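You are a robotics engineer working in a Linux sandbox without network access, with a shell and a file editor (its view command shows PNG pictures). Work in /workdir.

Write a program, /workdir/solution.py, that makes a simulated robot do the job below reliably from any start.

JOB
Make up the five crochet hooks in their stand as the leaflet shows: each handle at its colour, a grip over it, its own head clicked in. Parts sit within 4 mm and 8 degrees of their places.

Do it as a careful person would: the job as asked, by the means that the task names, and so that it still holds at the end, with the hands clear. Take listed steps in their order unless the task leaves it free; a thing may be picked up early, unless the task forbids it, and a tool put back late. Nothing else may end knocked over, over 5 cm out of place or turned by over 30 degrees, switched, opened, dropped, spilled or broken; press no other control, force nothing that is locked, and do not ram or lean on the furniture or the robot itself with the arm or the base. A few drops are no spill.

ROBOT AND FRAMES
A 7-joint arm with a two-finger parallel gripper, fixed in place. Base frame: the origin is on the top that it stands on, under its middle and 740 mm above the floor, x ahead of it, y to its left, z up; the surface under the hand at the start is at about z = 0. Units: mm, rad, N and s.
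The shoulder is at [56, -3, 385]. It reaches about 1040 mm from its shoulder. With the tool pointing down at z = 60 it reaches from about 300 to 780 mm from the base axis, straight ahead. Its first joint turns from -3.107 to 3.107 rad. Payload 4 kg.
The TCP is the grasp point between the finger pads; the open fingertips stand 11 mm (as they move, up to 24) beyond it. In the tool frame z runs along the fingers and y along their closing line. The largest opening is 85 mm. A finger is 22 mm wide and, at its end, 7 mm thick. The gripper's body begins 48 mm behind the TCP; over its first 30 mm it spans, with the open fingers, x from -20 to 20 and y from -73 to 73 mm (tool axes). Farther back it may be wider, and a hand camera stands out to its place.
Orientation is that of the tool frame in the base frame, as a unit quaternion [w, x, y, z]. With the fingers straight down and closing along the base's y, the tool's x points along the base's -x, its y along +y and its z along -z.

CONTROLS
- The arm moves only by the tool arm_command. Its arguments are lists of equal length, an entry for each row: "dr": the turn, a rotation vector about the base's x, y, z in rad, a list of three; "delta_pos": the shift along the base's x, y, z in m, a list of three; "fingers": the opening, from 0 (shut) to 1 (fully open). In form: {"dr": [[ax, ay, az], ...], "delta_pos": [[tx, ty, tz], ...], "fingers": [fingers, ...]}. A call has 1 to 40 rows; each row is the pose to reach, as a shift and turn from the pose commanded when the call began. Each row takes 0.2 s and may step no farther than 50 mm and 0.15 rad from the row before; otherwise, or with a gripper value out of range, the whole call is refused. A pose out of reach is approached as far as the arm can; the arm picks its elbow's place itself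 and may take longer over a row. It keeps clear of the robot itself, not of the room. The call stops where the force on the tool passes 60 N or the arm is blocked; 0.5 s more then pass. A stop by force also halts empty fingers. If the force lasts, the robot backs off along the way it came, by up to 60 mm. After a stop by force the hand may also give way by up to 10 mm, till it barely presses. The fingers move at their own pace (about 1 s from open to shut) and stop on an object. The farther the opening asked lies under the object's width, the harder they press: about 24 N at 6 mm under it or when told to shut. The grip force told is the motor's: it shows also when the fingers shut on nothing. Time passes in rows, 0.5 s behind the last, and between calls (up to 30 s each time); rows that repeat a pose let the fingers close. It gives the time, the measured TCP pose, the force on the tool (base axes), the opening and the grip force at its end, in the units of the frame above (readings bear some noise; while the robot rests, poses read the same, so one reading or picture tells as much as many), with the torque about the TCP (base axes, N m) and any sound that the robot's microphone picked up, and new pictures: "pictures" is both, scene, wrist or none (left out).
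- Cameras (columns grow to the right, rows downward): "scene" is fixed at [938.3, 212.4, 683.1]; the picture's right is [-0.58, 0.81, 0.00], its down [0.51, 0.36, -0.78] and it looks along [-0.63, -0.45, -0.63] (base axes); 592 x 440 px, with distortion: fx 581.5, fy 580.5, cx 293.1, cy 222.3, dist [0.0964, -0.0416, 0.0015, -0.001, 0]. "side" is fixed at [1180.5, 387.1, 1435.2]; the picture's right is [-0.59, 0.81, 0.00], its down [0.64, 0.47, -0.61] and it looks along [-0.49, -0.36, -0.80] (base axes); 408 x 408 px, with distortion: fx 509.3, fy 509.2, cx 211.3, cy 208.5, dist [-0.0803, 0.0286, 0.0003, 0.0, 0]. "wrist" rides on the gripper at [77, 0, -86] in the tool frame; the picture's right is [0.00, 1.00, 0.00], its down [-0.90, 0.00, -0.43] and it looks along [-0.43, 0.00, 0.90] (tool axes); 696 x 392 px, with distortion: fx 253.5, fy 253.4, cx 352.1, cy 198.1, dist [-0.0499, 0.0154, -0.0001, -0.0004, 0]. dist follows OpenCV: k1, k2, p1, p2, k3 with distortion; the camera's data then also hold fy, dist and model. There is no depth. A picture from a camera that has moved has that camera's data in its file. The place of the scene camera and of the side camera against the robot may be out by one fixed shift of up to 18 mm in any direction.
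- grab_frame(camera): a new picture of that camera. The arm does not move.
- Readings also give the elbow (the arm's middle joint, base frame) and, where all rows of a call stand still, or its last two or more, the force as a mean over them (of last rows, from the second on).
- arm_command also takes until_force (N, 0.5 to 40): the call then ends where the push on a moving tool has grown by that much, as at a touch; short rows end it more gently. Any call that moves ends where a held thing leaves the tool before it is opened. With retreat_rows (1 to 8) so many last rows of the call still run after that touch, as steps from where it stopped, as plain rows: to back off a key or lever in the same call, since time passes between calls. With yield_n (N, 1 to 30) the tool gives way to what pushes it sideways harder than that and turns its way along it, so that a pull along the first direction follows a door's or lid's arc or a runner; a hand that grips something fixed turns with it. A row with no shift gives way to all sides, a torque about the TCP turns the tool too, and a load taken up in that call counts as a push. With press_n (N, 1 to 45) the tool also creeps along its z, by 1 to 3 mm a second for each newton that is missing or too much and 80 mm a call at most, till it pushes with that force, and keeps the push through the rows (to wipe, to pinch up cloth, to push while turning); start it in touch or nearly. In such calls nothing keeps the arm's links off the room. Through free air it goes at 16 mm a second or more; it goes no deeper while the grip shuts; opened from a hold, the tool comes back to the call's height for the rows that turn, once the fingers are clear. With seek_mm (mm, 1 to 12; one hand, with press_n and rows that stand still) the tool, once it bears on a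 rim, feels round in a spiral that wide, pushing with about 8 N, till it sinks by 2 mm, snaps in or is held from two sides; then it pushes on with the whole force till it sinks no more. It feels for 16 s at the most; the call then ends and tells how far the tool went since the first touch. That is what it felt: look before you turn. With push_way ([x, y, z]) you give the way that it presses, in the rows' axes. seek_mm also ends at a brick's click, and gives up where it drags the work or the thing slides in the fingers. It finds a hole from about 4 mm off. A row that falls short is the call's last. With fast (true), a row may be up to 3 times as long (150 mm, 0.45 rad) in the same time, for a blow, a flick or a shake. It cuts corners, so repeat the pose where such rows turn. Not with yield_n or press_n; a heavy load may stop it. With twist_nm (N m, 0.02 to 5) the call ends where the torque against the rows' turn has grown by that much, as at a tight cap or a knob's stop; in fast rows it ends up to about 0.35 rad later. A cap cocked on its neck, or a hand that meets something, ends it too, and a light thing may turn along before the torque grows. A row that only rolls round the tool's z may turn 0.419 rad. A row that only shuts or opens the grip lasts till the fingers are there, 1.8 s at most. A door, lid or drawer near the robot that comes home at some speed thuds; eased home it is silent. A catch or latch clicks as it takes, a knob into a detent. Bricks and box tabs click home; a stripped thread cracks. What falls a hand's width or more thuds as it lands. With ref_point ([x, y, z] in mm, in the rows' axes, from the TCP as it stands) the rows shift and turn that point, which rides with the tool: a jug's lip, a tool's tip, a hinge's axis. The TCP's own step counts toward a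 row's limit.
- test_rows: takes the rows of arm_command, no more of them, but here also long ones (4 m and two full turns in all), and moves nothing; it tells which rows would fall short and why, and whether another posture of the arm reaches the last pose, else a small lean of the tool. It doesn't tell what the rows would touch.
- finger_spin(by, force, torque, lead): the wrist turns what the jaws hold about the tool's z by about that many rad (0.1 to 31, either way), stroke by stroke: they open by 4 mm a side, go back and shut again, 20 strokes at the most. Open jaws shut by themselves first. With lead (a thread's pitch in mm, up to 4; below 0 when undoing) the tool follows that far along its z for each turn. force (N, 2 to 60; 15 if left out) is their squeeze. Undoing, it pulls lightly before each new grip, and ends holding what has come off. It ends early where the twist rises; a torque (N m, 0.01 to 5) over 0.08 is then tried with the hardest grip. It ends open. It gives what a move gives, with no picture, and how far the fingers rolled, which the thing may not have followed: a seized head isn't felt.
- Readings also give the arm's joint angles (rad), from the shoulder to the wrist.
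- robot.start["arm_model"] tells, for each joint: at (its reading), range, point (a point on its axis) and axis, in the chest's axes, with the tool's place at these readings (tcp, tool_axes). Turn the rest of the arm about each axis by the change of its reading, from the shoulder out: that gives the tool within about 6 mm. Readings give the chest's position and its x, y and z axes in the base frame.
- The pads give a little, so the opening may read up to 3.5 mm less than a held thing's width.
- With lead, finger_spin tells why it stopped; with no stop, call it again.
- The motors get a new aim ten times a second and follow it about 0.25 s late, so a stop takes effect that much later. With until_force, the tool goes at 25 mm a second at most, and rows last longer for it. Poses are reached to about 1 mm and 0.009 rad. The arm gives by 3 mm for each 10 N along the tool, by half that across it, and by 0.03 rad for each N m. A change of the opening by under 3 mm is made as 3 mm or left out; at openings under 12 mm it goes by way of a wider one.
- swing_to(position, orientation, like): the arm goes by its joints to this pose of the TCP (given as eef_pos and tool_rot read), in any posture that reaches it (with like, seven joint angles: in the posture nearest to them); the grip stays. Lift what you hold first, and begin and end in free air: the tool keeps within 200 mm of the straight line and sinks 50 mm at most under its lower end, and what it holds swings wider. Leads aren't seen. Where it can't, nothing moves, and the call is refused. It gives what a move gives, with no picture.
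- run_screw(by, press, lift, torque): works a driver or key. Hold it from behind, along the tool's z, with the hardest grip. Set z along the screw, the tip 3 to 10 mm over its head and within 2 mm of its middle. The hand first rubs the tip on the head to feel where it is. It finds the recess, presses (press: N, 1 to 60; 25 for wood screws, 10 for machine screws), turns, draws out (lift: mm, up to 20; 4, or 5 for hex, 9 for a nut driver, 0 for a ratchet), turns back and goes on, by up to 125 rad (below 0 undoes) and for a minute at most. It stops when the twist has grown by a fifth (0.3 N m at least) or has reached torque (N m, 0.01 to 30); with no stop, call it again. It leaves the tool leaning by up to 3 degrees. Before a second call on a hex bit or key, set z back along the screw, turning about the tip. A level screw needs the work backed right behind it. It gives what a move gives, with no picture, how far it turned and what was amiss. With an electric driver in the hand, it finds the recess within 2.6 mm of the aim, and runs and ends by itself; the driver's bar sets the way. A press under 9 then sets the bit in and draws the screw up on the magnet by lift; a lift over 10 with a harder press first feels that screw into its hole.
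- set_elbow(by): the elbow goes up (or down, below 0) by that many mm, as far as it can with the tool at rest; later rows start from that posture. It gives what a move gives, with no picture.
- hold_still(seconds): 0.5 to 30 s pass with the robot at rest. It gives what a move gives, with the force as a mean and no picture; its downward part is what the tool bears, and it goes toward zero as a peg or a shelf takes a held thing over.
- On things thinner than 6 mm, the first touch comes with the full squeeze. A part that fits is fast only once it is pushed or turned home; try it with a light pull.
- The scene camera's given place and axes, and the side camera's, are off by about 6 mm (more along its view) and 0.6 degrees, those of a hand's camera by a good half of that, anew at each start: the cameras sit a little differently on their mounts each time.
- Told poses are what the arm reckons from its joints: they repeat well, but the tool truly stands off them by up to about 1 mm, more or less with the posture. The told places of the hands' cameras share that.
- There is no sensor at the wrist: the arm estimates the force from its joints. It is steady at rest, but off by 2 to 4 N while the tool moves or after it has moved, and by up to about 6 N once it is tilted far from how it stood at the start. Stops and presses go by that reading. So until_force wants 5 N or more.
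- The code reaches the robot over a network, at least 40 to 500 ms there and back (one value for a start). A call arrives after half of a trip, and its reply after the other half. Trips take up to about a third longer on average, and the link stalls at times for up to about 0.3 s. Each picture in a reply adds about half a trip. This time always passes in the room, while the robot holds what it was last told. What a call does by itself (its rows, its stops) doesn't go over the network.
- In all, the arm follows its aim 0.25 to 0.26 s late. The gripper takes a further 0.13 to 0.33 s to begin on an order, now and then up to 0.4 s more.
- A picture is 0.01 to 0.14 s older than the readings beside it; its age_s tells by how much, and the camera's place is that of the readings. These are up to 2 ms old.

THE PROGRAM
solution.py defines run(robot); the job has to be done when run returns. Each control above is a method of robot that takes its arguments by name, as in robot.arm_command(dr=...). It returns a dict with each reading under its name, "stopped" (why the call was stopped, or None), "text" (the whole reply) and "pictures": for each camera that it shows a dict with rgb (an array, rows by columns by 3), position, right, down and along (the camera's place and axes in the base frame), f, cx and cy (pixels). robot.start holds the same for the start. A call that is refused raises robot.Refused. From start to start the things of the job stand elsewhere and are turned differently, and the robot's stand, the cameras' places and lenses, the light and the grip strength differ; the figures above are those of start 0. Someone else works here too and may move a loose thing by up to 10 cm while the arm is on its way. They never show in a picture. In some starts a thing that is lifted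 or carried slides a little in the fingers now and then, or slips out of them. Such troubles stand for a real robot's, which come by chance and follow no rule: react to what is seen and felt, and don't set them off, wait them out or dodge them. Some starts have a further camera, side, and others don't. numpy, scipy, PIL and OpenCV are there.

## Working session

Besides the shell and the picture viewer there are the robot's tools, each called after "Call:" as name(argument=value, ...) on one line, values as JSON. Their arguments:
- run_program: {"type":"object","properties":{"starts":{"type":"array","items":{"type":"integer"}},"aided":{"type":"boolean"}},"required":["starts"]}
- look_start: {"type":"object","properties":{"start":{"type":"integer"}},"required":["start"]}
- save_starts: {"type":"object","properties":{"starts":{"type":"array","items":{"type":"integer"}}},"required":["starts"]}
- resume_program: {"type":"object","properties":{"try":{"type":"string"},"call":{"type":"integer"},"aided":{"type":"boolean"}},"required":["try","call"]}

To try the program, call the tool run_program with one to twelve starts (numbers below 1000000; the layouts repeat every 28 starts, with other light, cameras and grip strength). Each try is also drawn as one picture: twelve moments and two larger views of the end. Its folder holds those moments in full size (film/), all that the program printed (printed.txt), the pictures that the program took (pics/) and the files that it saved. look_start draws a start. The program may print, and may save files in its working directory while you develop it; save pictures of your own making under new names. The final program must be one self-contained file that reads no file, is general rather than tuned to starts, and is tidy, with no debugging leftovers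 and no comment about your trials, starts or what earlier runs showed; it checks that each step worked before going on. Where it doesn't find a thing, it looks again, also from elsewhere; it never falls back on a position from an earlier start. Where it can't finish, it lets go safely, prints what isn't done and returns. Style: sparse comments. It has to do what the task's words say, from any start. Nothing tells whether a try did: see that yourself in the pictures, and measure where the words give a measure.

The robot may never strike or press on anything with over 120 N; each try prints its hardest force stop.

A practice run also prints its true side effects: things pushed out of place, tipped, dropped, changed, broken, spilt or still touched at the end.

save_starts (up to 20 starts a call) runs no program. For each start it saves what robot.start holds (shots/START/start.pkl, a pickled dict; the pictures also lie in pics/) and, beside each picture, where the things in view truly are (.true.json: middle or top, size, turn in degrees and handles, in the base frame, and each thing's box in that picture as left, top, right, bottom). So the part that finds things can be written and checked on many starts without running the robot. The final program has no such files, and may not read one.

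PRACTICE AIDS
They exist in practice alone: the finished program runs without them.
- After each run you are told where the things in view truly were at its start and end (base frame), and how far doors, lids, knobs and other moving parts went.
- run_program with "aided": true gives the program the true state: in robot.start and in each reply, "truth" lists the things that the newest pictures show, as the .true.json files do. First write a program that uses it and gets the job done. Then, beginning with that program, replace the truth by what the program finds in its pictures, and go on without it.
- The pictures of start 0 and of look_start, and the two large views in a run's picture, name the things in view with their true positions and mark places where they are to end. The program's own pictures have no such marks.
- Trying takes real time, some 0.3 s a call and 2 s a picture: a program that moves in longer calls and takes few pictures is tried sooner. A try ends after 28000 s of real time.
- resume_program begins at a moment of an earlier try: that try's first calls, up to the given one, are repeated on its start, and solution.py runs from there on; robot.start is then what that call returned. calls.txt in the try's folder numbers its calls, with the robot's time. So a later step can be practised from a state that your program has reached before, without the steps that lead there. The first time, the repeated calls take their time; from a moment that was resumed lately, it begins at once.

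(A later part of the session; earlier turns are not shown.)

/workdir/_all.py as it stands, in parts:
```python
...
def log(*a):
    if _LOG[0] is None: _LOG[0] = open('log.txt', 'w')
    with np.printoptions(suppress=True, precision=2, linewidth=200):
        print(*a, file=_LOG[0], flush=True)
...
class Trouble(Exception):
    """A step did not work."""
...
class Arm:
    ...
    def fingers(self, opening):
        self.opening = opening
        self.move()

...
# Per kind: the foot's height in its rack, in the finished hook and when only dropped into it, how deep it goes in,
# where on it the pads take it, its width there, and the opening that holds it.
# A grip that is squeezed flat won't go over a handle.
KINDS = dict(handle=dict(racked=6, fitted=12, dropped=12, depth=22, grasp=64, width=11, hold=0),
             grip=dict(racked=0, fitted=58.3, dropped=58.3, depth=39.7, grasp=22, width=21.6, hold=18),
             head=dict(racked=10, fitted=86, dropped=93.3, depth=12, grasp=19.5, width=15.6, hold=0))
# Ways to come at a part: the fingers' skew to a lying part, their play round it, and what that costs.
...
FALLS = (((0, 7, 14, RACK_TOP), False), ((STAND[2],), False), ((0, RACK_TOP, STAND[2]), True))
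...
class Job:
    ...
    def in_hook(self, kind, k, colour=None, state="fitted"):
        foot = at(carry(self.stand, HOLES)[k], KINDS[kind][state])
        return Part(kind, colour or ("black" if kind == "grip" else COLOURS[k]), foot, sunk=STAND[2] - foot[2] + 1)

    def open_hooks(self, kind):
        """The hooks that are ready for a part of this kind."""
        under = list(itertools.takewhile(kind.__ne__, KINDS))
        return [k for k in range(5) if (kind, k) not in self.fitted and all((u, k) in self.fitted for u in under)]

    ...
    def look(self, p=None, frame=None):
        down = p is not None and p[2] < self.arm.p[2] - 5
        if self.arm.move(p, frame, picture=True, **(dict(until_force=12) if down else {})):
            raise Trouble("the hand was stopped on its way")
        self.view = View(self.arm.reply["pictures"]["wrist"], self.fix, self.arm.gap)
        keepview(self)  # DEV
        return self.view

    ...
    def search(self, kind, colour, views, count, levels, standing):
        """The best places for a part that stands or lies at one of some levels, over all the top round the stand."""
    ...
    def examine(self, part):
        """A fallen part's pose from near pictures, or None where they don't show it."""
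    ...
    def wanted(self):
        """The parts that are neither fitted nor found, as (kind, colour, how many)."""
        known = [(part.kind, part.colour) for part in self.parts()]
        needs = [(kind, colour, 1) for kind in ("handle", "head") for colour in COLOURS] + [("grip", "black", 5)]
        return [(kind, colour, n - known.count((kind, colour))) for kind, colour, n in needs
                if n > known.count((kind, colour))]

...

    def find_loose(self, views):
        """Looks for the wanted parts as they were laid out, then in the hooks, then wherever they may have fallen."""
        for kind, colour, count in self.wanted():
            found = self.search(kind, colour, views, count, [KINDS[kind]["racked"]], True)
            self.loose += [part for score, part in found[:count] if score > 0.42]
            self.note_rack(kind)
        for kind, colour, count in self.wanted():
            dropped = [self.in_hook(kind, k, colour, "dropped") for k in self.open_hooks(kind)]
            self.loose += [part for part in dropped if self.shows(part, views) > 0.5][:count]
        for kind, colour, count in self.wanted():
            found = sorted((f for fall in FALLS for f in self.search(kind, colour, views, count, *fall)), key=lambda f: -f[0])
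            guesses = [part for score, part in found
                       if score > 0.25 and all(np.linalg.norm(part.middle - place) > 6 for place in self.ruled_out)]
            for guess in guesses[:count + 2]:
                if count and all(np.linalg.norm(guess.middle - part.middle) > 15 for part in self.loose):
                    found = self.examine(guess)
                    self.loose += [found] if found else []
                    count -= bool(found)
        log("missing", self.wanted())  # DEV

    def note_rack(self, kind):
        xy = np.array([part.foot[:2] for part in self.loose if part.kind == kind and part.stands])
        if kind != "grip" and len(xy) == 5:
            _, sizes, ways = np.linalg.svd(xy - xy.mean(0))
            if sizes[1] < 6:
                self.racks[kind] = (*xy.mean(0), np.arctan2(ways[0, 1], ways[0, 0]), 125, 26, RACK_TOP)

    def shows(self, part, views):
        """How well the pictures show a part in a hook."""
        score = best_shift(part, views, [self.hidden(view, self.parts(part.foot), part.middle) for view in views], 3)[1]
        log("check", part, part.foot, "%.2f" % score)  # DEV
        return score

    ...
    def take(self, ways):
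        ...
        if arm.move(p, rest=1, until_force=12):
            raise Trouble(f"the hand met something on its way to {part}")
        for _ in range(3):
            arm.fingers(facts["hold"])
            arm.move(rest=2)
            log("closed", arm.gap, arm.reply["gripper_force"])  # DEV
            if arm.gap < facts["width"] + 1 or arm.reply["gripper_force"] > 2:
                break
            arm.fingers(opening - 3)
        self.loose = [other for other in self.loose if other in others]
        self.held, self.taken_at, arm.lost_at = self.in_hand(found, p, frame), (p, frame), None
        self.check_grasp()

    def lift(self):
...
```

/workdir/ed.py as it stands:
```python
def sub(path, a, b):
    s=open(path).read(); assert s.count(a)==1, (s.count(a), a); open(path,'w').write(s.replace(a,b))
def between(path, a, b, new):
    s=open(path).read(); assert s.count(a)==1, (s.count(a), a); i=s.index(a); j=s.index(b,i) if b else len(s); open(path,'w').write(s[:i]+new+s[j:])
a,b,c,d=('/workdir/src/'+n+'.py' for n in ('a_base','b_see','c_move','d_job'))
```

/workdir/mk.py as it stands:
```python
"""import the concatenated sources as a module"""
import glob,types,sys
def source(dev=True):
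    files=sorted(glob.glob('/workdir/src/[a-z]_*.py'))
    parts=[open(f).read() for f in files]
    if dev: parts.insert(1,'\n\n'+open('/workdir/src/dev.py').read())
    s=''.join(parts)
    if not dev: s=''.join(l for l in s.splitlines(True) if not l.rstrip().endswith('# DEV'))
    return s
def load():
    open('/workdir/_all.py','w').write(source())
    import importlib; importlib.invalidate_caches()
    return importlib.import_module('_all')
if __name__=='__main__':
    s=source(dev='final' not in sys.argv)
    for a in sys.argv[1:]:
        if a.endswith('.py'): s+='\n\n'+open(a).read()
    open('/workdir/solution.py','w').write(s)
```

View /workdir/v/m.png

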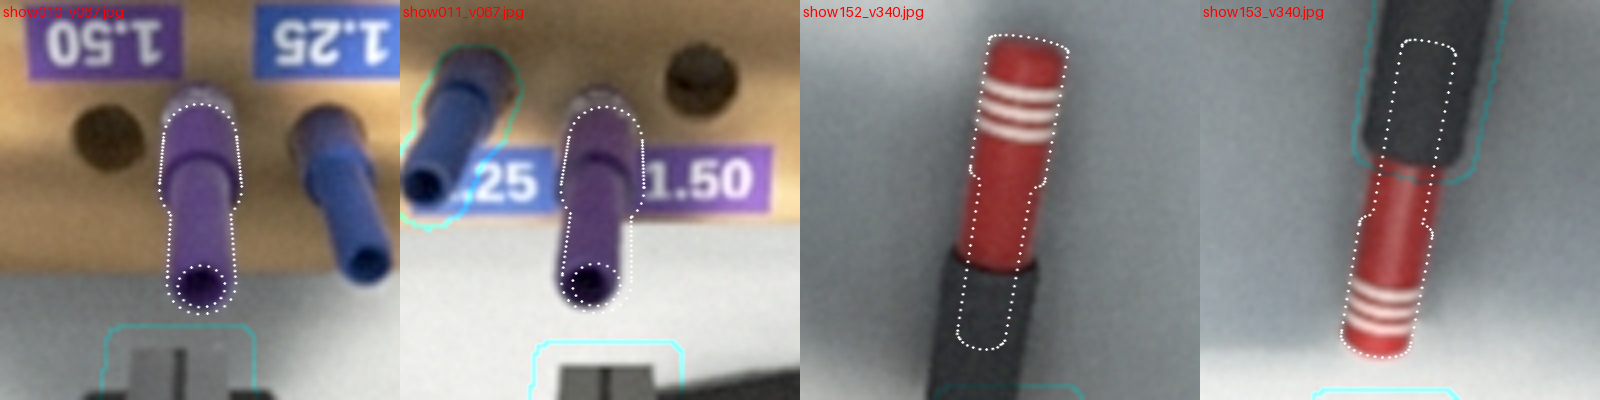

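```bash
cd /workdir; cat > /tmp/e1.py <<'EOF'
from ed import *
between(d, "    def find_loose(self, views):", "    def note_rack", '''    def find_loose(self, views):
        """Looks for the wanted parts as they were laid out, then in the hooks, then wherever they may have fallen."""
        doubtful = []
        for kind, colour, count in self.wanted():
            found = self.search(kind, colour, views, count, [KINDS[kind]["racked"]], True)[:count]
            self.loose += [part for score, part in found if score > KINDS[kind]["sure"]]
            doubtful += [f for f in found if f[0] <= KINDS[kind]["sure"]]
            self.note_rack(kind)
        for kind, colour, count in self.wanted():
            dropped = [self.in_hook(kind, k, colour, "dropped") for k in self.open_hooks(kind)]
            self.loose += [part for part in dropped if self.shows(part, views) > 0.5][:count]
        for kind, colour, count in self.wanted():
            found = [f for f in doubtful if (f[1].kind, f[1].colour) == (kind, colour)]
            found += [f for fall in FALLS for f in self.search(kind, colour, views, count, *fall)]
            guesses = [part for score, part in sorted(found, key=lambda f: -f[0]) if score > (0.25 if kind == "grip" else 0.16)
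                       and all(np.linalg.norm(part.middle - place) > 6 for place in self.ruled_out)]
            for guess in guesses[:count + 2]:
                if count and all(np.linalg.norm(guess.middle - part.middle) > 15 for part in self.loose):
                    part = self.examine(guess)
                    self.loose += [part] if part else []
                    count -= bool(part)
            self.note_rack(kind)
        log("missing", self.wanted())  # DEV

''')
sub(d, '''# where on it the pads take it, its width there, and the opening that holds it.
''', '''# where on it the pads take it, its width there, the opening that holds it, and the likeness that needs no nearer look.
''')
sub(d, 'width=11, hold=0)', 'width=11, hold=0, sure=0.5)')
sub(d, 'hold=18)', 'hold=18, sure=0.42)')
sub(d, 'width=15.6, hold=0)', 'width=15.6, hold=0, sure=0.6)')
sub(d, '''            arm.fingers(opening - 3)
        self.loose''', '''            arm.fingers(opening - 3)
        if arm.gap > facts["width"] + (6 if part.kind == "handle" else 2):
            arm.fingers(opening)
            raise Trouble(f"the fingers did not close well on {part}")
        self.loose''')
EOF
python3 /tmp/e1.py; grep -h '^closed' runs/01[5-9]*/log.txt runs/02*/log.txt | awk '{print int($2*2)/2}' | sort -n | uniq -c | tr '\n' ';'; grep -h '^search' runs/015*/log.txt | head -12 | cut -c1-200; python3 mk.py; python3 -c "import solution"
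```

```text
      2 2.5;     88 10.5;      1 14;     25 15.5;     64 16;     13 19;     53 19.5;     26 20;      2 20.5;      2 21;      1 21.5;search handle green None [(np.float64(0.83), [388.0, -583.0, 58.0])]
search handle red None [(np.float64(0.79), [315.0, -515.0, 58.0])]
search handle blue None [(np.float64(0.86), [461.0, -652.0, 58.0]), (np.float64(0.19), [474.0, -653.0, 58.0])]
search handle purple None [(np.float64(0.83), [352.0, -549.0, 58.0])]
search handle yellow None [(np.float64(0.66), [424.0, -618.0, 58.0])]
search head green None [(np.float64(0.9), [179.0, -257.0, 30.0])]
search head red None [(np.float64(0.87), [215.0, -403.0, 30.0])]
search head blue None [(np.float64(0.85), [167.0, -209.0, 30.0])]
search head purple None [(np.float64(0.87), [203.0, -355.0, 30.0])]
search head yellow None [(np.float64(0.89), [191.0, -306.0, 30.0])]
search grip black None [(np.float64(0.9), [7.0, -326.0, 19.0]), (np.float64(0.89), [22.0, -399.0, 19.0]), (np.float64(0.9), [-1.0, -475.0, 19.0]), (np.float64(0.88), [377.0, -691.0, 20.0]), (np.float6
search handle green None [(np.float64(0.84), [597.0, -173.0, 58.0])]
```

Call:
run_program(starts=[42,43,44,45,46,47,48,49,50,51,52,53])

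```text
start 42: the program ran to its end; ended at 675 s after 341 calls; force stops 0; side effects: none; picture: runs/022_start42/film.png
truly, at the start (base frame, mm): hook stand middle [375.0, -360.0, 17.0], turned -170.0 degrees; green hook handle middle [430.0, -125.0, 49.0], turned -171.0 degrees; rubber grip middle [620.0, -254.0, 20.0], turned 102.0 degrees; red hook handle middle [331.0, -140.0, 49.0], turned -171.0 degrees; rubber grip middle [496.0, -464.0, 20.0], turned -106.0 degrees; blue hook handle middle [529.0, -110.0, 49.0], turned -171.0 degrees; rubber grip middle [237.0, -468.0, 20.0], turned -143.0 degrees; purple hook handle middle [380.0, -132.0, 49.0], turned -171.0 degrees; rubber grip middle [116.0, -446.0, 20.0], turned 163.0 degrees; yellow hook handle middle [479.0, -118.0, 49.0], turned -171.0 degrees; rubber grip middle [13.0, -337.0, 20.0], turned -177.0 degrees; green hook head middle [185.0, -239.0, 44.0], turned -174.0 degrees; red hook head middle [334.0, -223.0, 44.0], turned -174.0 degrees; blue hook head middle [135.0, -244.0, 44.0], turned -174.0 degrees; purple hook head middle [285.0, -228.0, 44.0], turned -174.0 degrees; yellow hook head middle [235.0, -234.0, 44.0], turned -174.0 degrees
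truly, at the end (base frame, mm): hook stand middle [375.0, -360.0, 17.0], turned -170.0 degrees; green hook handle middle [477.0, -342.0, 55.0], turned -178.0 degrees; rubber grip middle [477.0, -342.0, 78.0], turned 104.0 degrees; red hook handle middle [426.0, -351.0, 55.0], turned -141.0 degrees; rubber grip middle [426.0, -351.0, 78.0], turned -136.0 degrees; blue hook handle middle [374.0, -360.0, 55.0], turned -171.0 degrees; rubber grip middle [272.0, -377.0, 78.0], turned -136.0 degrees; purple hook handle middle [324.0, -369.0, 55.0], turned -164.0 degrees; rubber grip middle [324.0, -369.0, 78.0], turned 179.0 degrees; yellow hook handle middle [272.0, -378.0, 55.0], turned -180.0 degrees; rubber grip middle [375.0, -360.0, 78.0], turned 131.0 degrees; green hook head middle [477.0, -342.0, 120.0], turned -159.0 degrees; red hook head middle [426.0, -351.0, 120.0], turned -174.0 degrees; blue hook head middle [375.0, -360.0, 120.0], turned -91.0 degrees; purple hook head middle [324.0, -369.0, 120.0], turned -174.0 degrees; yellow hook head middle [272.0, -378.0, 120.0], turned 133.0 degrees

start 43: the program ran to its end; ended at 769 s after 340 calls; force stops 0; side effects: none; picture: runs/022_start43/film.png
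truly, at the start (base frame, mm): hook stand middle [172.0, -457.0, 17.0], turned -30.0 degrees; green hook handle middle [374.0, -444.0, 49.0], turned 129.0 degrees; rubber grip middle [304.0, -653.0, 20.0], turned -60.0 degrees; red hook handle middle [310.0, -367.0, 49.0], turned 129.0 degrees; rubber grip middle [348.0, -601.0, 20.0], turned 29.0 degrees; blue hook handle middle [437.0, -521.0, 49.0], turned 129.0 degrees; rubber grip middle [99.0, -267.0, 20.0], turned -135.0 degrees; purple hook handle middle [342.0, -405.0, 49.0], turned 129.0 degrees; rubber grip middle [-48.0, -332.0, 20.0], turned 171.0 degrees; yellow hook handle middle [405.0, -483.0, 49.0], turned 129.0 degrees; rubber grip middle [53.0, -248.0, 20.0], turned 116.0 degrees; green hook head middle [139.0, -202.0, 44.0], turned 147.0 degrees; red hook head middle [265.0, -284.0, 44.0], turned 147.0 degrees; blue hook head middle [97.0, -175.0, 44.0], turned 147.0 degrees; purple hook head middle [223.0, -257.0, 44.0], turned 147.0 degrees; yellow hook head middle [181.0, -230.0, 44.0], turned 147.0 degrees
truly, at the end (base frame, mm): hook stand middle [172.0, -457.0, 17.0], turned -30.0 degrees; green hook handle middle [82.0, -406.0, 55.0], turned 129.0 degrees; rubber grip middle [217.0, -483.0, 78.0], turned -61.0 degrees; red hook handle middle [127.0, -431.0, 55.0], turned 130.0 degrees; rubber grip middle [262.0, -509.0, 78.0], turned 6.0 degrees; blue hook handle middle [172.0, -457.0, 55.0], turned 129.0 degrees; rubber grip middle [126.0, -432.0, 78.0], turned -106.0 degrees; purple hook handle middle [217.0, -483.0, 55.0], turned 130.0 degrees; rubber grip middle [81.0, -406.0, 78.0], turned 141.0 degrees; yellow hook handle middle [262.0, -508.0, 55.0], turned 129.0 degrees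; rubber grip middle [171.0, -457.0, 78.0], turned -177.0 degrees; green hook head middle [82.0, -406.0, 120.0], turned 79.0 degrees; red hook head middle [127.0, -431.0, 120.0], turned 140.0 degrees; blue hook head middle [172.0, -457.0, 120.0], turned 102.0 degrees; purple hook head middle [217.0, -482.0, 120.0], turned 140.0 degrees; yellow hook head middle [262.0, -508.0, 120.0], turned 140.0 degrees

start 44: the program ran to its end; ended at 816 s after 389 calls; force stops 0; side effects: none; picture: runs/022_start44/film.png
truly, at the start (base frame, mm): hook stand middle [465.0, -291.0, 17.0], turned 173.0 degrees; green hook handle middle [547.0, -97.0, 49.0], turned 178.0 degrees; rubber grip middle [726.0, -314.0, 20.0], turned -174.0 degrees; red hook handle middle [447.0, -93.0, 49.0], turned 178.0 degrees; rubber grip middle [688.0, -217.0, 20.0], turned 171.0 degrees; blue hook handle middle [647.0, -102.0, 49.0], turned 178.0 degrees; rubber grip middle [248.0, -280.0, 20.0], turned 176.0 degrees; purple hook handle middle [497.0, -95.0, 49.0], turned 178.0 degrees; rubber grip middle [161.0, -383.0, 20.0], turned -103.0 degrees; yellow hook handle middle [597.0, -100.0, 49.0], turned 178.0 degrees; rubber grip middle [137.0, -260.0, 20.0], turned -170.0 degrees; green hook head middle [197.0, -180.0, 44.0], turned 174.0 degrees; red hook head middle [346.0, -195.0, 44.0], turned 174.0 degrees; blue hook head middle [147.0, -175.0, 44.0], turned 174.0 degrees; purple hook head middle [297.0, -190.0, 44.0], turned 174.0 degrees; yellow hook head middle [247.0, -185.0, 44.0], turned 174.0 degrees
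truly, at the end (base frame, mm): hook stand middle [465.0, -291.0, 17.0], turned 173.0 degrees; green hook handle middle [568.0, -303.0, 55.0], turned 178.0 degrees; rubber grip middle [516.0, -296.0, 78.0], turned 179.0 degrees; red hook handle middle [516.0, -297.0, 55.0], turned 170.0 degrees; rubber grip middle [568.0, -302.0, 78.0], turned 170.0 degrees; blue hook handle middle [465.0, -291.0, 55.0], turned 178.0 degrees; rubber grip middle [412.0, -284.0, 78.0], turned -115.0 degrees; purple hook handle middle [413.0, -285.0, 55.0], turned 178.0 degrees; rubber grip middle [361.0, -279.0, 78.0], turned -96.0 degrees; yellow hook handle middle [361.0, -279.0, 55.0], turned 155.0 degrees; rubber grip middle [465.0, -290.0, 78.0], turned -97.0 degrees; green hook head middle [567.0, -303.0, 120.0], turned 152.0 degrees; red hook head middle [516.0, -297.0, 120.0], turned 174.0 degrees; blue hook head middle [464.0, -291.0, 120.0], turned -133.0 degrees; purple hook head middle [413.0, -285.0, 120.0], turned 174.0 degrees; yellow hook head middle [361.0, -279.0, 120.0], turned -142.0 degrees

start 45: the program ran to its end; ended at 777 s after 357 calls; force stops 0; side effects: none; picture: runs/022_start45/film.png
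truly, at the start (base frame, mm): hook stand middle [91.0, -533.0, 17.0], turned 117.0 degrees; green hook handle middle [306.0, -492.0, 49.0], turned 123.0 degrees; rubber grip middle [375.0, -741.0, 20.0], turned 103.0 degrees; red hook handle middle [252.0, -407.0, 49.0], turned 123.0 degrees; rubber grip middle [186.0, -695.0, 20.0], turned 145.0 degrees; blue hook handle middle [359.0, -576.0, 49.0], turned 123.0 degrees; rubber grip middle [-1.0, -295.0, 20.0], turned 0.0 degrees; purple hook handle middle [279.0, -450.0, 49.0], turned 123.0 degrees; rubber grip middle [19.0, -358.0, 20.0], turned 42.0 degrees; yellow hook handle middle [333.0, -534.0, 49.0], turned 123.0 degrees; rubber grip middle [-79.0, -227.0, 20.0], turned 118.0 degrees; green hook head middle [64.0, -243.0, 44.0], turned 127.0 degrees; red hook head middle [154.0, -364.0, 44.0], turned 127.0 degrees; blue hook head middle [35.0, -203.0, 44.0], turned 127.0 degrees; purple hook head middle [124.0, -323.0, 44.0], turned 127.0 degrees; yellow hook head middle [94.0, -283.0, 44.0], turned 127.0 degrees
truly, at the end (base frame, mm): hook stand middle [91.0, -533.0, 17.0], turned 117.0 degrees; green hook handle middle [138.0, -626.0, 55.0], turned 115.0 degrees; rubber grip middle [115.0, -579.0, 78.0], turned 123.0 degrees; red hook handle middle [115.0, -579.0, 55.0], turned 123.0 degrees; rubber grip middle [138.0, -626.0, 78.0], turned 138.0 degrees; blue hook handle middle [92.0, -533.0, 55.0], turned 123.0 degrees; rubber grip middle [68.0, -487.0, 78.0], turned 40.0 degrees; purple hook handle middle [68.0, -487.0, 55.0], turned 123.0 degrees; rubber grip middle [45.0, -440.0, 78.0], turned 58.0 degrees; yellow hook handle middle [44.0, -440.0, 55.0], turned 124.0 degrees; rubber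 grip middle [92.0, -533.0, 78.0], turned 170.0 degrees; green hook head middle [138.0, -626.0, 120.0], turned -174.0 degrees; red hook head middle [115.0, -579.0, 120.0], turned 120.0 degrees; blue hook head middle [92.0, -533.0, 120.0], turned 157.0 degrees; purple hook head middle [68.0, -487.0, 120.0], turned 119.0 degrees; yellow hook head middle [44.0, -440.0, 120.0], turned 142.0 degrees

start 46: the program ran to its end; ended at 732 s after 345 calls; force stops 0; side effects: none; picture: runs/022_start46/film.png
truly, at the start (base frame, mm): hook stand middle [540.0, 125.0, 17.0], turned -180.0 degrees; green hook handle middle [697.0, 213.0, 49.0], turned 180.0 degrees; rubber grip middle [820.0, 43.0, 20.0], turned -109.0 degrees; red hook handle middle [597.0, 214.0, 49.0], turned 180.0 degrees; rubber grip middle [719.0, 90.0, 20.0], turned -92.0 degrees; blue hook handle middle [797.0, 213.0, 49.0], turned 180.0 degrees; rubber grip middle [472.0, 210.0, 20.0], turned -100.0 degrees; purple hook handle middle [647.0, 214.0, 49.0], turned 180.0 degrees; rubber grip middle [348.0, 77.0, 20.0], turned 136.0 degrees; yellow hook handle middle [747.0, 213.0, 49.0], turned 180.0 degrees; rubber grip middle [306.0, 82.0, 20.0], turned -166.0 degrees; green hook head middle [350.0, 268.0, 44.0], turned -180.0 degrees; red hook head middle [500.0, 269.0, 44.0], turned -180.0 degrees; blue hook head middle [300.0, 268.0, 44.0], turned -180.0 degrees; purple hook head middle [450.0, 269.0, 44.0], turned -180.0 degrees; yellow hook head middle [400.0, 268.0, 44.0], turned -180.0 degrees
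truly, at the end (base frame, mm): hook stand middle [540.0, 125.0, 17.0], turned 180.0 degrees; green hook handle middle [644.0, 125.0, 55.0], turned 179.0 degrees; rubber grip middle [592.0, 125.0, 78.0], turned -109.0 degrees; red hook handle middle [591.0, 125.0, 55.0], turned 180.0 degrees; rubber grip middle [643.0, 125.0, 78.0], turned -92.0 degrees; blue hook handle middle [540.0, 125.0, 55.0], turned -106.0 degrees; rubber grip middle [488.0, 125.0, 78.0], turned -137.0 degrees; purple hook handle middle [488.0, 125.0, 55.0], turned -179.0 degrees; rubber grip middle [436.0, 125.0, 78.0], turned 144.0 degrees; yellow hook handle middle [435.0, 125.0, 55.0], turned -98.0 degrees; rubber grip middle [540.0, 124.0, 78.0], turned -159.0 degrees; green hook head middle [644.0, 125.0, 120.0], turned 173.0 degrees; red hook head middle [591.0, 125.0, 120.0], turned -180.0 degrees; blue hook head middle [540.0, 125.0, 120.0], turned 135.0 degrees; purple hook head middle [488.0, 125.0, 120.0], turned -180.0 degrees; yellow hook head middle [435.0, 125.0, 120.0], turned 158.0 degrees

start 47: the program ran to its end; ended at 717 s after 355 calls; force stops 0; side effects: none; picture: runs/022_start47/film.png
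truly, at the start (base frame, mm): hook stand middle [176.0, -477.0, 17.0], turned 156.0 degrees; green hook handle middle [381.0, -490.0, 49.0], turned 135.0 degrees; rubber grip middle [327.0, -685.0, 20.0], turned 5.0 degrees; red hook handle middle [311.0, -419.0, 49.0], turned 135.0 degrees; rubber grip middle [330.0, -584.0, 20.0], turned -148.0 degrees; blue hook handle middle [452.0, -562.0, 49.0], turned 135.0 degrees; rubber grip middle [2.0, -359.0, 20.0], turned -130.0 degrees; purple hook handle middle [346.0, -455.0, 49.0], turned 135.0 degrees; rubber grip middle [25.0, -316.0, 20.0], turned -75.0 degrees; yellow hook handle middle [416.0, -526.0, 49.0], turned 135.0 degrees; rubber grip middle [-69.0, -352.0, 20.0], turned 101.0 degrees; green hook head middle [191.0, -216.0, 44.0], turned 122.0 degrees; red hook head middle [270.0, -343.0, 44.0], turned 122.0 degrees; blue hook head middle [164.0, -174.0, 44.0], turned 122.0 degrees; purple hook head middle [244.0, -301.0, 44.0], turned 122.0 degrees; yellow hook head middle [217.0, -259.0, 44.0], turned 122.0 degrees
truly, at the end (base frame, mm): hook stand middle [176.0, -477.0, 17.0], turned 156.0 degrees; green hook handle middle [271.0, -519.0, 55.0], turned 134.0 degrees; rubber grip middle [224.0, -498.0, 78.0], turned 81.0 degrees; red hook handle middle [223.0, -498.0, 55.0], turned 135.0 degrees; rubber grip middle [271.0, -519.0, 78.0], turned -146.0 degrees; blue hook handle middle [176.0, -477.0, 55.0], turned 135.0 degrees; rubber grip middle [82.0, -434.0, 78.0], turned -117.0 degrees; purple hook handle middle [129.0, -455.0, 55.0], turned 136.0 degrees; rubber grip middle [176.0, -476.0, 78.0], turned -15.0 degrees; yellow hook handle middle [82.0, -434.0, 55.0], turned 142.0 degrees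; rubber grip middle [129.0, -455.0, 78.0], turned 123.0 degrees; green hook head middle [271.0, -518.0, 120.0], turned 115.0 degrees; red hook head middle [224.0, -498.0, 120.0], turned 122.0 degrees; blue hook head middle [176.0, -476.0, 120.0], turned 159.0 degrees; purple hook head middle [129.0, -455.0, 120.0], turned 115.0 degrees; yellow hook head middle [81.0, -433.0, 120.0], turned 152.0 degrees

start 48: the program ran to its end; ended at 836 s after 362 calls; force stops 0; side effects: none; picture: runs/022_start48/film.png
truly, at the start (base frame, mm): hook stand middle [192.0, -485.0, 17.0], turned 157.0 degrees; green hook handle middle [386.0, -485.0, 49.0], turned 137.0 degrees; rubber grip middle [423.0, -663.0, 20.0], turned 27.0 degrees; red hook handle middle [313.0, -416.0, 49.0], turned 137.0 degrees; rubber grip middle [362.0, -583.0, 20.0], turned -135.0 degrees; blue hook handle middle [459.0, -553.0, 49.0], turned 137.0 degrees; rubber grip middle [66.0, -308.0, 20.0], turned 81.0 degrees; purple hook handle middle [349.0, -451.0, 49.0], turned 137.0 degrees; rubber grip middle [15.0, -288.0, 20.0], turned 114.0 degrees; yellow hook handle middle [422.0, -519.0, 49.0], turned 137.0 degrees; rubber grip middle [-22.0, -361.0, 20.0], turned 96.0 degrees; green hook head middle [167.0, -229.0, 44.0], turned 131.0 degrees; red hook head middle [265.0, -343.0, 44.0], turned 131.0 degrees; blue hook head middle [135.0, -191.0, 44.0], turned 131.0 degrees; purple hook head middle [232.0, -305.0, 44.0], turned 131.0 degrees; yellow hook head middle [200.0, -267.0, 44.0], turned 131.0 degrees
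truly, at the end (base frame, mm): hook stand middle [192.0, -485.0, 17.0], turned 157.0 degrees; green hook handle middle [288.0, -525.0, 55.0], turned 137.0 degrees; rubber grip middle [240.0, -505.0, 78.0], turned 63.0 degrees; red hook handle middle [240.0, -505.0, 55.0], turned 136.0 degrees; rubber grip middle [287.0, -525.0, 78.0], turned -133.0 degrees; blue hook handle middle [192.0, -485.0, 55.0], turned 137.0 degrees; rubber grip middle [143.0, -464.0, 78.0], turned 104.0 degrees; purple hook handle middle [144.0, -464.0, 55.0], turned 137.0 degrees; rubber grip middle [192.0, -485.0, 78.0], turned -162.0 degrees; yellow hook handle middle [96.0, -444.0, 55.0], turned 137.0 degrees; rubber grip middle [95.0, -443.0, 78.0], turned 58.0 degrees; green hook head middle [288.0, -525.0, 120.0], turned 122.0 degrees; red hook head middle [240.0, -505.0, 120.0], turned 131.0 degrees; blue hook head middle [192.0, -484.0, 120.0], turned 169.0 degrees; purple hook head middle [144.0, -464.0, 120.0], turned 130.0 degrees; yellow hook head middle [96.0, -444.0, 120.0], turned 160.0 degrees

start 49: the program ran to its end; ended at 663 s after 345 calls; force stops 0; side effects: none; picture: runs/022_start49/film.png
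truly, at the start (base frame, mm): hook stand middle [133.0, -557.0, 17.0], turned -57.0 degrees; green hook handle middle [341.0, -536.0, 49.0], turned 117.0 degrees; rubber grip middle [168.0, -763.0, 20.0], turned 74.0 degrees; red hook handle middle [296.0, -447.0, 49.0], turned 117.0 degrees; rubber grip middle [234.0, -696.0, 20.0], turned -42.0 degrees; blue hook handle middle [386.0, -625.0, 49.0], turned 117.0 degrees; rubber grip middle [-8.0, -454.0, 20.0], turned -178.0 degrees; purple hook handle middle [318.0, -492.0, 49.0], turned 117.0 degrees; rubber grip middle [-36.0, -484.0, 20.0], turned -139.0 degrees; yellow hook handle middle [364.0, -581.0, 49.0], turned 117.0 degrees; rubber grip middle [16.0, -397.0, 20.0], turned -161.0 degrees; green hook head middle [126.0, -290.0, 44.0], turned 153.0 degrees; red hook head middle [260.0, -358.0, 44.0], turned 153.0 degrees; blue hook head middle [81.0, -268.0, 44.0], turned 153.0 degrees; purple hook head middle [215.0, -335.0, 44.0], turned 153.0 degrees; yellow hook head middle [171.0, -313.0, 44.0], turned 153.0 degrees
truly, at the end (base frame, mm): hook stand middle [133.0, -557.0, 17.0], turned -57.0 degrees; green hook handle middle [77.0, -470.0, 55.0], turned 117.0 degrees; rubber grip middle [161.0, -601.0, 78.0], turned 67.0 degrees; red hook handle middle [105.0, -514.0, 55.0], turned 118.0 degrees; rubber grip middle [190.0, -644.0, 78.0], turned -50.0 degrees; blue hook handle middle [133.0, -557.0, 55.0], turned 110.0 degrees; rubber grip middle [105.0, -514.0, 78.0], turned 145.0 degrees; purple hook handle middle [161.0, -600.0, 55.0], turned 117.0 degrees; rubber grip middle [77.0, -469.0, 78.0], turned -114.0 degrees; yellow hook handle middle [190.0, -644.0, 55.0], turned 117.0 degrees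; rubber grip middle [133.0, -557.0, 78.0], turned -147.0 degrees; green hook head middle [77.0, -469.0, 120.0], turned 168.0 degrees; red hook head middle [105.0, -514.0, 120.0], turned 145.0 degrees; blue hook head middle [133.0, -557.0, 120.0], turned 176.0 degrees; purple hook head middle [161.0, -600.0, 120.0], turned 153.0 degrees; yellow hook head middle [190.0, -644.0, 120.0], turned -162.0 degrees

start 50: the program ran to its end; ended at 663 s after 345 calls; force stops 0; side effects: none; picture: runs/022_start50/film.png
truly, at the start (base frame, mm): hook stand middle [174.0, -470.0, 17.0], turned 127.0 degrees; green hook handle middle [346.0, -300.0, 49.0], turned 130.0 degrees; rubber grip middle [451.0, -572.0, 20.0], turned 94.0 degrees; red hook handle middle [281.0, -224.0, 49.0], turned 130.0 degrees; rubber grip middle [362.0, -445.0, 20.0], turned 155.0 degrees; blue hook handle middle [411.0, -376.0, 49.0], turned 130.0 degrees; rubber grip middle [1.0, -352.0, 20.0], turned -136.0 degrees; purple hook handle middle [313.0, -262.0, 49.0], turned 130.0 degrees; rubber grip middle [-13.0, -277.0, 20.0], turned 118.0 degrees; yellow hook handle middle [378.0, -338.0, 49.0], turned 130.0 degrees; rubber grip middle [-66.0, -197.0, 20.0], turned 111.0 degrees; green hook head middle [95.0, -218.0, 44.0], turned 133.0 degrees; red hook head middle [197.0, -328.0, 44.0], turned 133.0 degrees; blue hook head middle [61.0, -182.0, 44.0], turned 133.0 degrees; purple hook head middle [163.0, -291.0, 44.0], turned 133.0 degrees; yellow hook head middle [129.0, -255.0, 44.0], turned 133.0 degrees
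truly, at the end (base frame, mm): hook stand middle [174.0, -470.0, 17.0], turned 127.0 degrees; green hook handle middle [236.0, -553.0, 55.0], turned 131.0 degrees; rubber grip middle [205.0, -512.0, 78.0], turned 55.0 degrees; red hook handle middle [205.0, -512.0, 55.0], turned 123.0 degrees; rubber grip middle [236.0, -552.0, 78.0], turned 154.0 degrees; blue hook handle middle [174.0, -470.0, 55.0], turned 130.0 degrees; rubber grip middle [111.0, -388.0, 78.0], turned -112.0 degrees; purple hook handle middle [142.0, -428.0, 55.0], turned 123.0 degrees; rubber grip middle [142.0, -429.0, 78.0], turned 162.0 degrees; yellow hook handle middle [111.0, -387.0, 55.0], turned 116.0 degrees; rubber grip middle [174.0, -470.0, 78.0], turned 177.0 degrees; green hook head middle [236.0, -553.0, 120.0], turned 103.0 degrees; red hook head middle [205.0, -512.0, 120.0], turned 126.0 degrees; blue hook head middle [174.0, -470.0, 120.0], turned 81.0 degrees; purple hook head middle [142.0, -428.0, 120.0], turned 126.0 degrees; yellow hook head middle [111.0, -387.0, 120.0], turned 156.0 degrees

start 51: the program ran to its end; ended at 654 s after 348 calls; force stops 0; side effects: none; picture: runs/022_start51/film.png
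truly, at the start (base frame, mm): hook stand middle [443.0, -193.0, 17.0], turned 164.0 degrees; green hook handle middle [569.0, -28.0, 49.0], turned 177.0 degrees; rubber grip middle [619.0, -112.0, 20.0], turned 105.0 degrees; red hook handle middle [469.0, -23.0, 49.0], turned 177.0 degrees; rubber grip middle [639.0, -177.0, 20.0], turned 146.0 degrees; blue hook handle middle [669.0, -32.0, 49.0], turned 177.0 degrees; rubber grip middle [213.0, -252.0, 20.0], turned 133.0 degrees; purple hook handle middle [519.0, -25.0, 49.0], turned 177.0 degrees; rubber grip middle [227.0, -185.0, 20.0], turned -12.0 degrees; yellow hook handle middle [619.0, -30.0, 49.0], turned 177.0 degrees; rubber grip middle [175.0, -314.0, 20.0], turned -124.0 degrees; green hook head middle [248.0, -29.0, 44.0], turned -170.0 degrees; red hook head middle [395.0, -3.0, 44.0], turned -170.0 degrees; blue hook head middle [199.0, -38.0, 44.0], turned -170.0 degrees; purple hook head middle [346.0, -12.0, 44.0], turned -170.0 degrees; yellow hook head middle [297.0, -20.0, 44.0], turned -170.0 degrees
truly, at the end (base frame, mm): hook stand middle [443.0, -193.0, 17.0], turned 164.0 degrees; green hook handle middle [543.0, -222.0, 55.0], turned 179.0 degrees; rubber grip middle [543.0, -222.0, 78.0], turned 106.0 degrees; red hook handle middle [493.0, -207.0, 55.0], turned 179.0 degrees; rubber grip middle [493.0, -207.0, 78.0], turned 145.0 degrees; blue hook handle middle [443.0, -192.0, 55.0], turned 170.0 degrees; rubber grip middle [393.0, -177.0, 78.0], turned 132.0 degrees; purple hook handle middle [393.0, -178.0, 55.0], turned 161.0 degrees; rubber grip middle [443.0, -192.0, 78.0], turned 19.0 degrees; yellow hook handle middle [343.0, -163.0, 55.0], turned 148.0 degrees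; rubber grip middle [344.0, -163.0, 78.0], turned -71.0 degrees; green hook head middle [543.0, -222.0, 120.0], turned -177.0 degrees; red hook head middle [493.0, -207.0, 120.0], turned -177.0 degrees; blue hook head middle [443.0, -193.0, 120.0], turned 100.0 degrees; purple hook head middle [393.0, -178.0, 120.0], turned -170.0 degrees; yellow hook head middle [343.0, -163.0, 120.0], turned -177.0 degrees

start 52: the program ran to its end; ended at 713 s after 344 calls; force stops 0; side effects: none; picture: runs/022_start52/film.png
truly, at the start (base frame, mm): hook stand middle [249.0, -436.0, 17.0], turned 132.0 degrees; green hook handle middle [468.0, -431.0, 49.0], turned 150.0 degrees; rubber grip middle [387.0, -618.0, 20.0], turned -47.0 degrees; red hook handle middle [381.0, -381.0, 49.0], turned 150.0 degrees; rubber grip middle [451.0, -549.0, 20.0], turned 36.0 degrees; blue hook handle middle [554.0, -481.0, 49.0], turned 150.0 degrees; rubber grip middle [47.0, -395.0, 20.0], turned 34.0 degrees; purple hook handle middle [424.0, -406.0, 49.0], turned 150.0 degrees; rubber grip middle [69.0, -316.0, 20.0], turned 53.0 degrees; yellow hook handle middle [511.0, -456.0, 49.0], turned 150.0 degrees; rubber grip middle [139.0, -171.0, 20.0], turned 105.0 degrees; green hook head middle [241.0, -192.0, 44.0], turned 136.0 degrees; red hook head middle [350.0, -296.0, 44.0], turned 136.0 degrees; blue hook head middle [205.0, -157.0, 44.0], turned 136.0 degrees; purple hook head middle [314.0, -261.0, 44.0], turned 136.0 degrees; yellow hook head middle [278.0, -227.0, 44.0], turned 136.0 degrees
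truly, at the end (base frame, mm): hook stand middle [249.0, -436.0, 17.0], turned 132.0 degrees; green hook handle middle [318.0, -513.0, 55.0], turned 149.0 degrees; rubber grip middle [285.0, -474.0, 78.0], turned -46.0 degrees; red hook handle middle [284.0, -474.0, 55.0], turned 150.0 degrees; rubber grip middle [318.0, -512.0, 78.0], turned 35.0 degrees; blue hook handle middle [249.0, -435.0, 55.0], turned 150.0 degrees; rubber grip middle [181.0, -357.0, 78.0], turned 28.0 degrees; purple hook handle middle [214.0, -396.0, 55.0], turned 143.0 degrees; rubber grip middle [215.0, -396.0, 78.0], turned 77.0 degrees; yellow hook handle middle [180.0, -357.0, 55.0], turned 135.0 degrees; rubber grip middle [249.0, -435.0, 78.0], turned 78.0 degrees; green hook head middle [318.0, -513.0, 120.0], turned 129.0 degrees; red hook head middle [284.0, -474.0, 120.0], turned 129.0 degrees; blue hook head middle [249.0, -436.0, 120.0], turned 129.0 degrees; purple hook head middle [214.0, -396.0, 120.0], turned 129.0 degrees; yellow hook head middle [180.0, -357.0, 120.0], turned 129.0 degrees

start 53: the program ran to its end; ended at 715 s after 347 calls; force stops 0; side effects: none; picture: runs/022_start53/film.png
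truly, at the start (base frame, mm): hook stand middle [162.0, -562.0, 17.0], turned -46.0 degrees; green hook handle middle [405.0, -436.0, 49.0], turned 122.0 degrees; rubber grip middle [420.0, -609.0, 20.0], turned 91.0 degrees; red hook handle middle [353.0, -350.0, 49.0], turned 122.0 degrees; rubber grip middle [303.0, -691.0, 20.0], turned -77.0 degrees; blue hook handle middle [458.0, -521.0, 49.0], turned 122.0 degrees; rubber grip middle [-10.0, -436.0, 20.0], turned 84.0 degrees; purple hook handle middle [379.0, -393.0, 49.0], turned 122.0 degrees; rubber grip middle [6.0, -318.0, 20.0], turned -132.0 degrees; yellow hook handle middle [432.0, -478.0, 49.0], turned 122.0 degrees; rubber grip middle [-22.0, -364.0, 20.0], turned 144.0 degrees; green hook head middle [135.0, -237.0, 44.0], turned 113.0 degrees; red hook head middle [193.0, -375.0, 44.0], turned 113.0 degrees; blue hook head middle [115.0, -191.0, 44.0], turned 113.0 degrees; purple hook head middle [173.0, -329.0, 44.0], turned 113.0 degrees; yellow hook head middle [154.0, -283.0, 44.0], turned 113.0 degrees
truly, at the end (base frame, mm): hook stand middle [162.0, -562.0, 17.0], turned -46.0 degrees; green hook handle middle [90.0, -487.0, 55.0], turned 122.0 degrees; rubber grip middle [233.0, -637.0, 78.0], turned 91.0 degrees; red hook handle middle [126.0, -524.0, 55.0], turned 122.0 degrees; rubber grip middle [197.0, -600.0, 78.0], turned -86.0 degrees; blue hook handle middle [162.0, -562.0, 55.0], turned 122.0 degrees; rubber grip middle [90.0, -486.0, 78.0], turned 100.0 degrees; purple hook handle middle [197.0, -600.0, 55.0], turned 122.0 degrees; rubber grip middle [162.0, -563.0, 78.0], turned -88.0 degrees; yellow hook handle middle [233.0, -637.0, 55.0], turned 122.0 degrees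; rubber grip middle [126.0, -523.0, 78.0], turned 168.0 degrees; green hook head middle [90.0, -487.0, 120.0], turned 142.0 degrees; red hook head middle [126.0, -524.0, 120.0], turned 105.0 degrees; blue hook head middle [162.0, -562.0, 120.0], turned 143.0 degrees; purple hook head middle [197.0, -600.0, 120.0], turned 105.0 degrees; yellow hook head middle [234.0, -637.0, 120.0], turned 173.0 degrees
```

```bash
cd /workdir; cp solution.py sol_022.py; python3 st.py '022*' | cut -c1-170; cat runs/022*/printed.txt | sort | uniq -c | head
```

```text
022_start44 TROUBLE a grip is no longer where it was
022_start44 TROUBLE a grip is not in the hand
022_start45 MISS handle 0
022_start45 MISS handle 0
022_start47 TROUBLE a grip is no longer where it was
022_start48 TROUBLE a grip is no longer where it was
check grip    n= 12 [0.61 0.62 0.69 0.77 0.77]
check handle  n=  8 [0.57 0.57 0.78 0.91 0.94]
check head    n= 60 [0.82 0.87 0.94 0.98 0.98]
cost          n=184 [0.03 0.04 0.69 2.54 3.22]
enter grip    n= 60 [-0.6 -0.4  0.   0.3  0.9]
enter handle  n= 62 [-0.7  -0.4   0.05  0.89  3.3 ]
enter head    n= 60 [0.3 0.4 0.8 1.2 1.3]
fitted grip   n= 60 [0.05 0.21 0.71 1.47 2.9 ]
fitted handle n= 60 [0.09 0.15 0.62 1.17 1.62]
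fitted head   n= 60 [0.05 0.21 0.44 1.11 1.18]
grip force    n= 61 [2.8 3.4 5.  7.  7.6]
grip gap      n= 61 [18.8 19.1 19.5 20.  20.2]
home grip     n= 60 [-1.  -0.8 -0.4  0.1  1. ]
home handle   n= 60 [-0.8 -0.6 -0.1  0.4  4.2]
labels        n=364 [0.75 0.88 0.95 0.97 0.98]
score grip    n=248 [0.   0.72 0.92 0.96 0.96]
score handle  n=240 [0.31 0.66 0.95 0.97 0.97]
score head    n=180 [0.91 0.96 0.97 0.97 0.97]
share grip    n=248 [0.   0.58 0.82 1.   1.  ]
share handle  n=240 [0.3  0.5  0.79 0.91 0.99]
share head    n=180 [0.5  0.55 0.83 0.97 1.  ]
slides        n=  4 [-2.   -1.44  1.75  4.09  4.5 ]
stand share   n=364 [0.56 0.75 0.94 0.99 1.  ]
```

View /workdir/runs/022_start44/film.png

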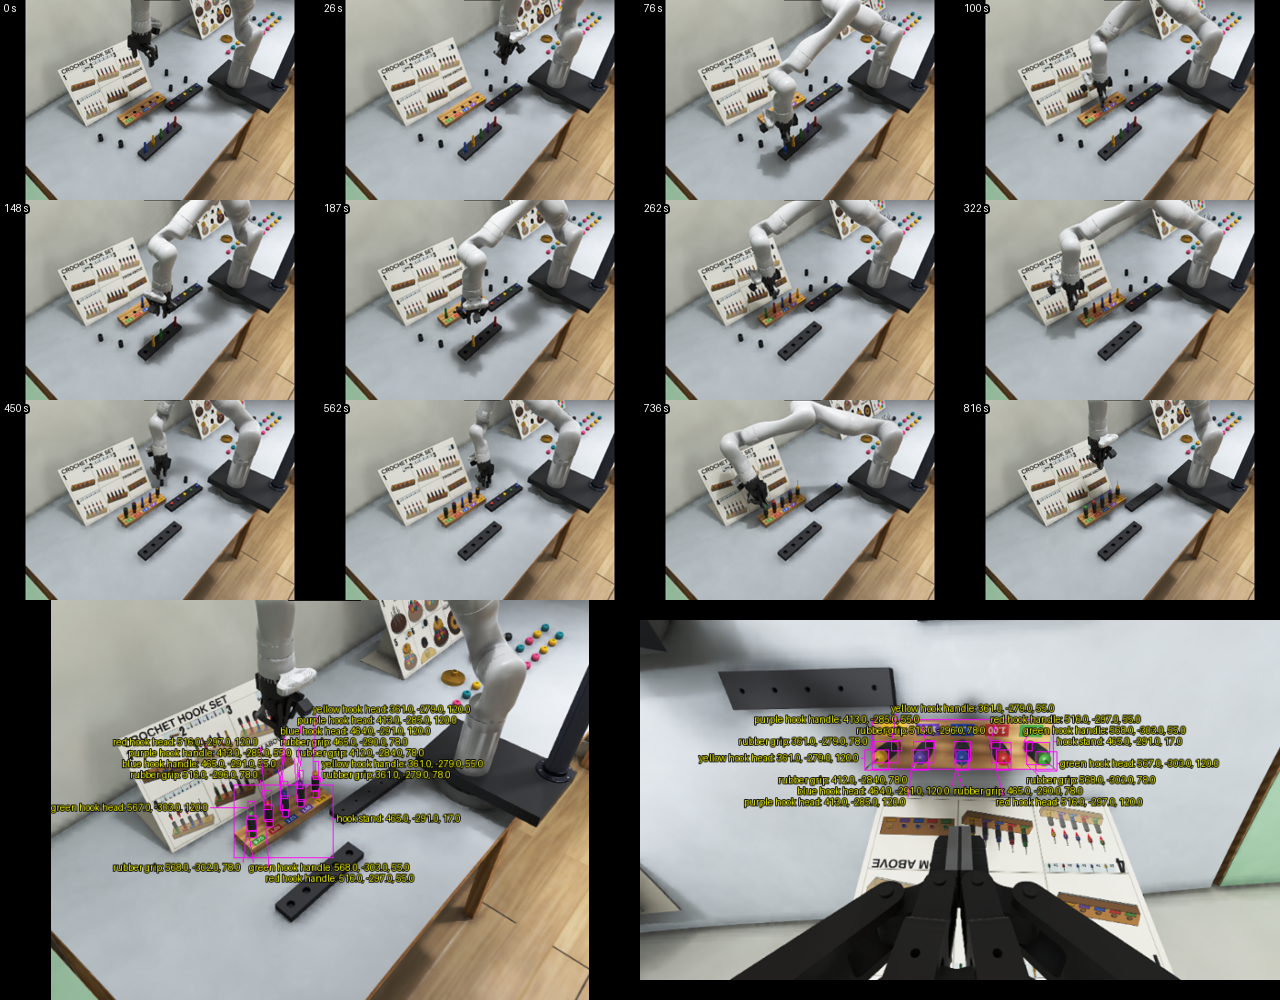

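```bash
cd /workdir; f(){ sed -E 's/ q \[.*//; s/np.float64//g; s/ +/ /g' | cut -c1-190; }; grep -n -B22 -A14 'MISS handle' runs/022_start45/log.txt | grep -v VIEW | f | head -70
```

```text
188-close_in the green handle score 0.96 share 0.79 [-0.29 0.2 0. ] [ 0.22 -0.31]
189- . 247.5 move [ 305.7 -491.8 128.5] {'until_force': 12} -> [305.9, -491.8, 128.3] F [0.3, -1.9, -0.4] gap 26.6 
191-close_in the green handle score 0.97 share 0.68 [ 0.26 -0.17 0.01] [0.44 0.09]
192- . 250.5 move [ 306. -491.9 88.5] {'until_force': 12} -> [305.9, -491.5, 88.7] F [1.4, -2.3, 1.6] gap 26.6 
193- . 251.9 move [ 306. -491.9 88.5] -> [305.9, -491.6, 88.9] F [1.3, -2.2, 1.7] gap 10.7 
194- . 253.3 move [ 306. -491.9 88.5] -> [305.9, -491.6, 88.9] F [1.4, -2.2, 1.9] gap 10.7 
195-closed 10.7 29.4
196- . 254.9 move [ 306. -491.9 113.5] -> [306.0, -492.8, 114.2] F [2.3, -0.9, 0.0] gap 10.7 
197- . 256.5 move [ 306. -491.9 208.5] -> [305.9, -492.5, 208.8] F [2.0, 0.0, 0.1] gap 10.7 
198- . 258.6 swing [ 124.7 -620.5 207.5] [-1.47 0.92 -0. 1.06 -0.01 1.16 1.08] -> [124.3, -620.9, 207.1] F [1.4, -0.9, -1.2] gap 10.7 
199- . 260.0 move [ 124.7 -620.5 207.5] -> [124.5, -620.6, 207.1] F [1.8, -0.5, 0.1] gap 10.7 
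201-stand labels 0.94 share 0.96 sight 1.00 [ 0.06 -0.32 0.05]
202- . 264.2 move [ 124.7 -620.5 140.5] {'until_force': 12} -> [124.4, -620.6, 139.9] F [2.0, -1.6, 1.6] gap 10.7 
204-slide -0.25 3.20 against 3.20
205-stand labels 0.97 share 1.00 sight 1.00 [-0.08 0.07 -0.01]
206- . 265.4 move [ 138.6 -626.5 140.5] -> [138.2, -626.7, 140.7] F [0.7, -1.5, 1.8] gap 10.7 
207- . 267.2 move [ 138.6 -626.5 121.5] {'until_force': 10} -> [138.7, -626.2, 120.9] F [-0.2, -3.0, 0.1] gap 10.7 
208- . 269.6 move [ 138.6 -626.5 110.5] {'until_force': 12} -> [138.2, -626.8, 113.8] F [0.1, 0.6, 5.3] gap 10.7 
209-ENTER handle lag 3.3
210:MISS handle 0
211- . 270.8 move [ 138.6 -626.5 128.5] -> [138.4, -626.6, 128.5] F [1.3, -2.6, 1.1] gap 10.7 
212- . 272.7 move [ 124.8 -620.8 207.5] -> [124.6, -620.8, 207.2] F [1.5, -1.1, -0.5] gap 10.7 
214-stand labels 0.93 share 0.96 sight 1.00 [-0.05 0.17 -0. ]
215- . 276.9 move [ 124.8 -620.8 140.5] {'until_force': 12} -> [124.8, -620.8, 140.3] F [1.0, -1.1, 0.0] gap 10.7 
217-slide -0.25 3.26 against 3.26
218-stand labels 0.97 share 1.00 sight 1.00 [-0.02 -0.17 -0.01]
219- . 278.2 move [ 138.6 -626.5 140.5] -> [137.8, -626.7, 140.4] F [0.0, -1.7, -0.7] gap 10.7 
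220- . 280.0 move [ 138.6 -626.5 121.5] {'until_force': 10} -> [138.6, -626.4, 121.4] F [0.6, -3.7, 2.5] gap 10.7 
221- . 282.4 move [ 138.6 -626.5 110.5] {'until_force': 12} -> [138.2, -626.8, 113.5] F [0.9, 0.7, 6.0] gap 10.7 
222-ENTER handle lag 3.0
223:MISS handle 0
224- . 283.7 move [ 138.6 -626.5 128.5] -> [138.4, -626.4, 129.1] F [2.1, -0.3, -1.9] gap 10.7 
225- . 285.6 move [ 124.7 -620.8 207.5] -> [124.5, -620.3, 208.0] F [1.1, -2.2, -0.8] gap 10.7 
227-stand labels 0.95 share 0.96 sight 1.00 [0.15 0.11 0.01]
228- . 289.8 move [ 124.7 -620.8 140.5] {'until_force': 12} -> [124.2, -620.4, 140.6] F [1.4, -2.3, 0.4] gap 10.7 
230-slide -0.25 3.30 against 3.30
231-stand labels 0.97 share 0.98 sight 1.00 [-0.32 0.11 0.01]
232- . 291.1 move [ 136.6 -625.5 140.5] -> [136.3, -625.1, 140.7] F [3.3, -0.7, 1.1] gap 10.7 
233- . 292.9 move [ 136.6 -625.5 121.5] {'until_force': 10} -> [136.7, -625.4, 121.7] F [3.7, -0.4, 0.6] gap 10.7 
234- . 295.3 move [ 136.6 -625.5 110.5] {'until_force': 12} -> [136.7, -625.5, 110.5] F [3.3, -2.4, 0.9] gap 10.7 
235-ENTER handle lag 0.0
236- . 298.5 move [ 136.6 -625.5 92.5] {'until_force': 14} -> [136.9, -625.8, 94.8] F [3.1, -0.9, 4.2] gap 10.7 
237-HOME handle short 0.3
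```

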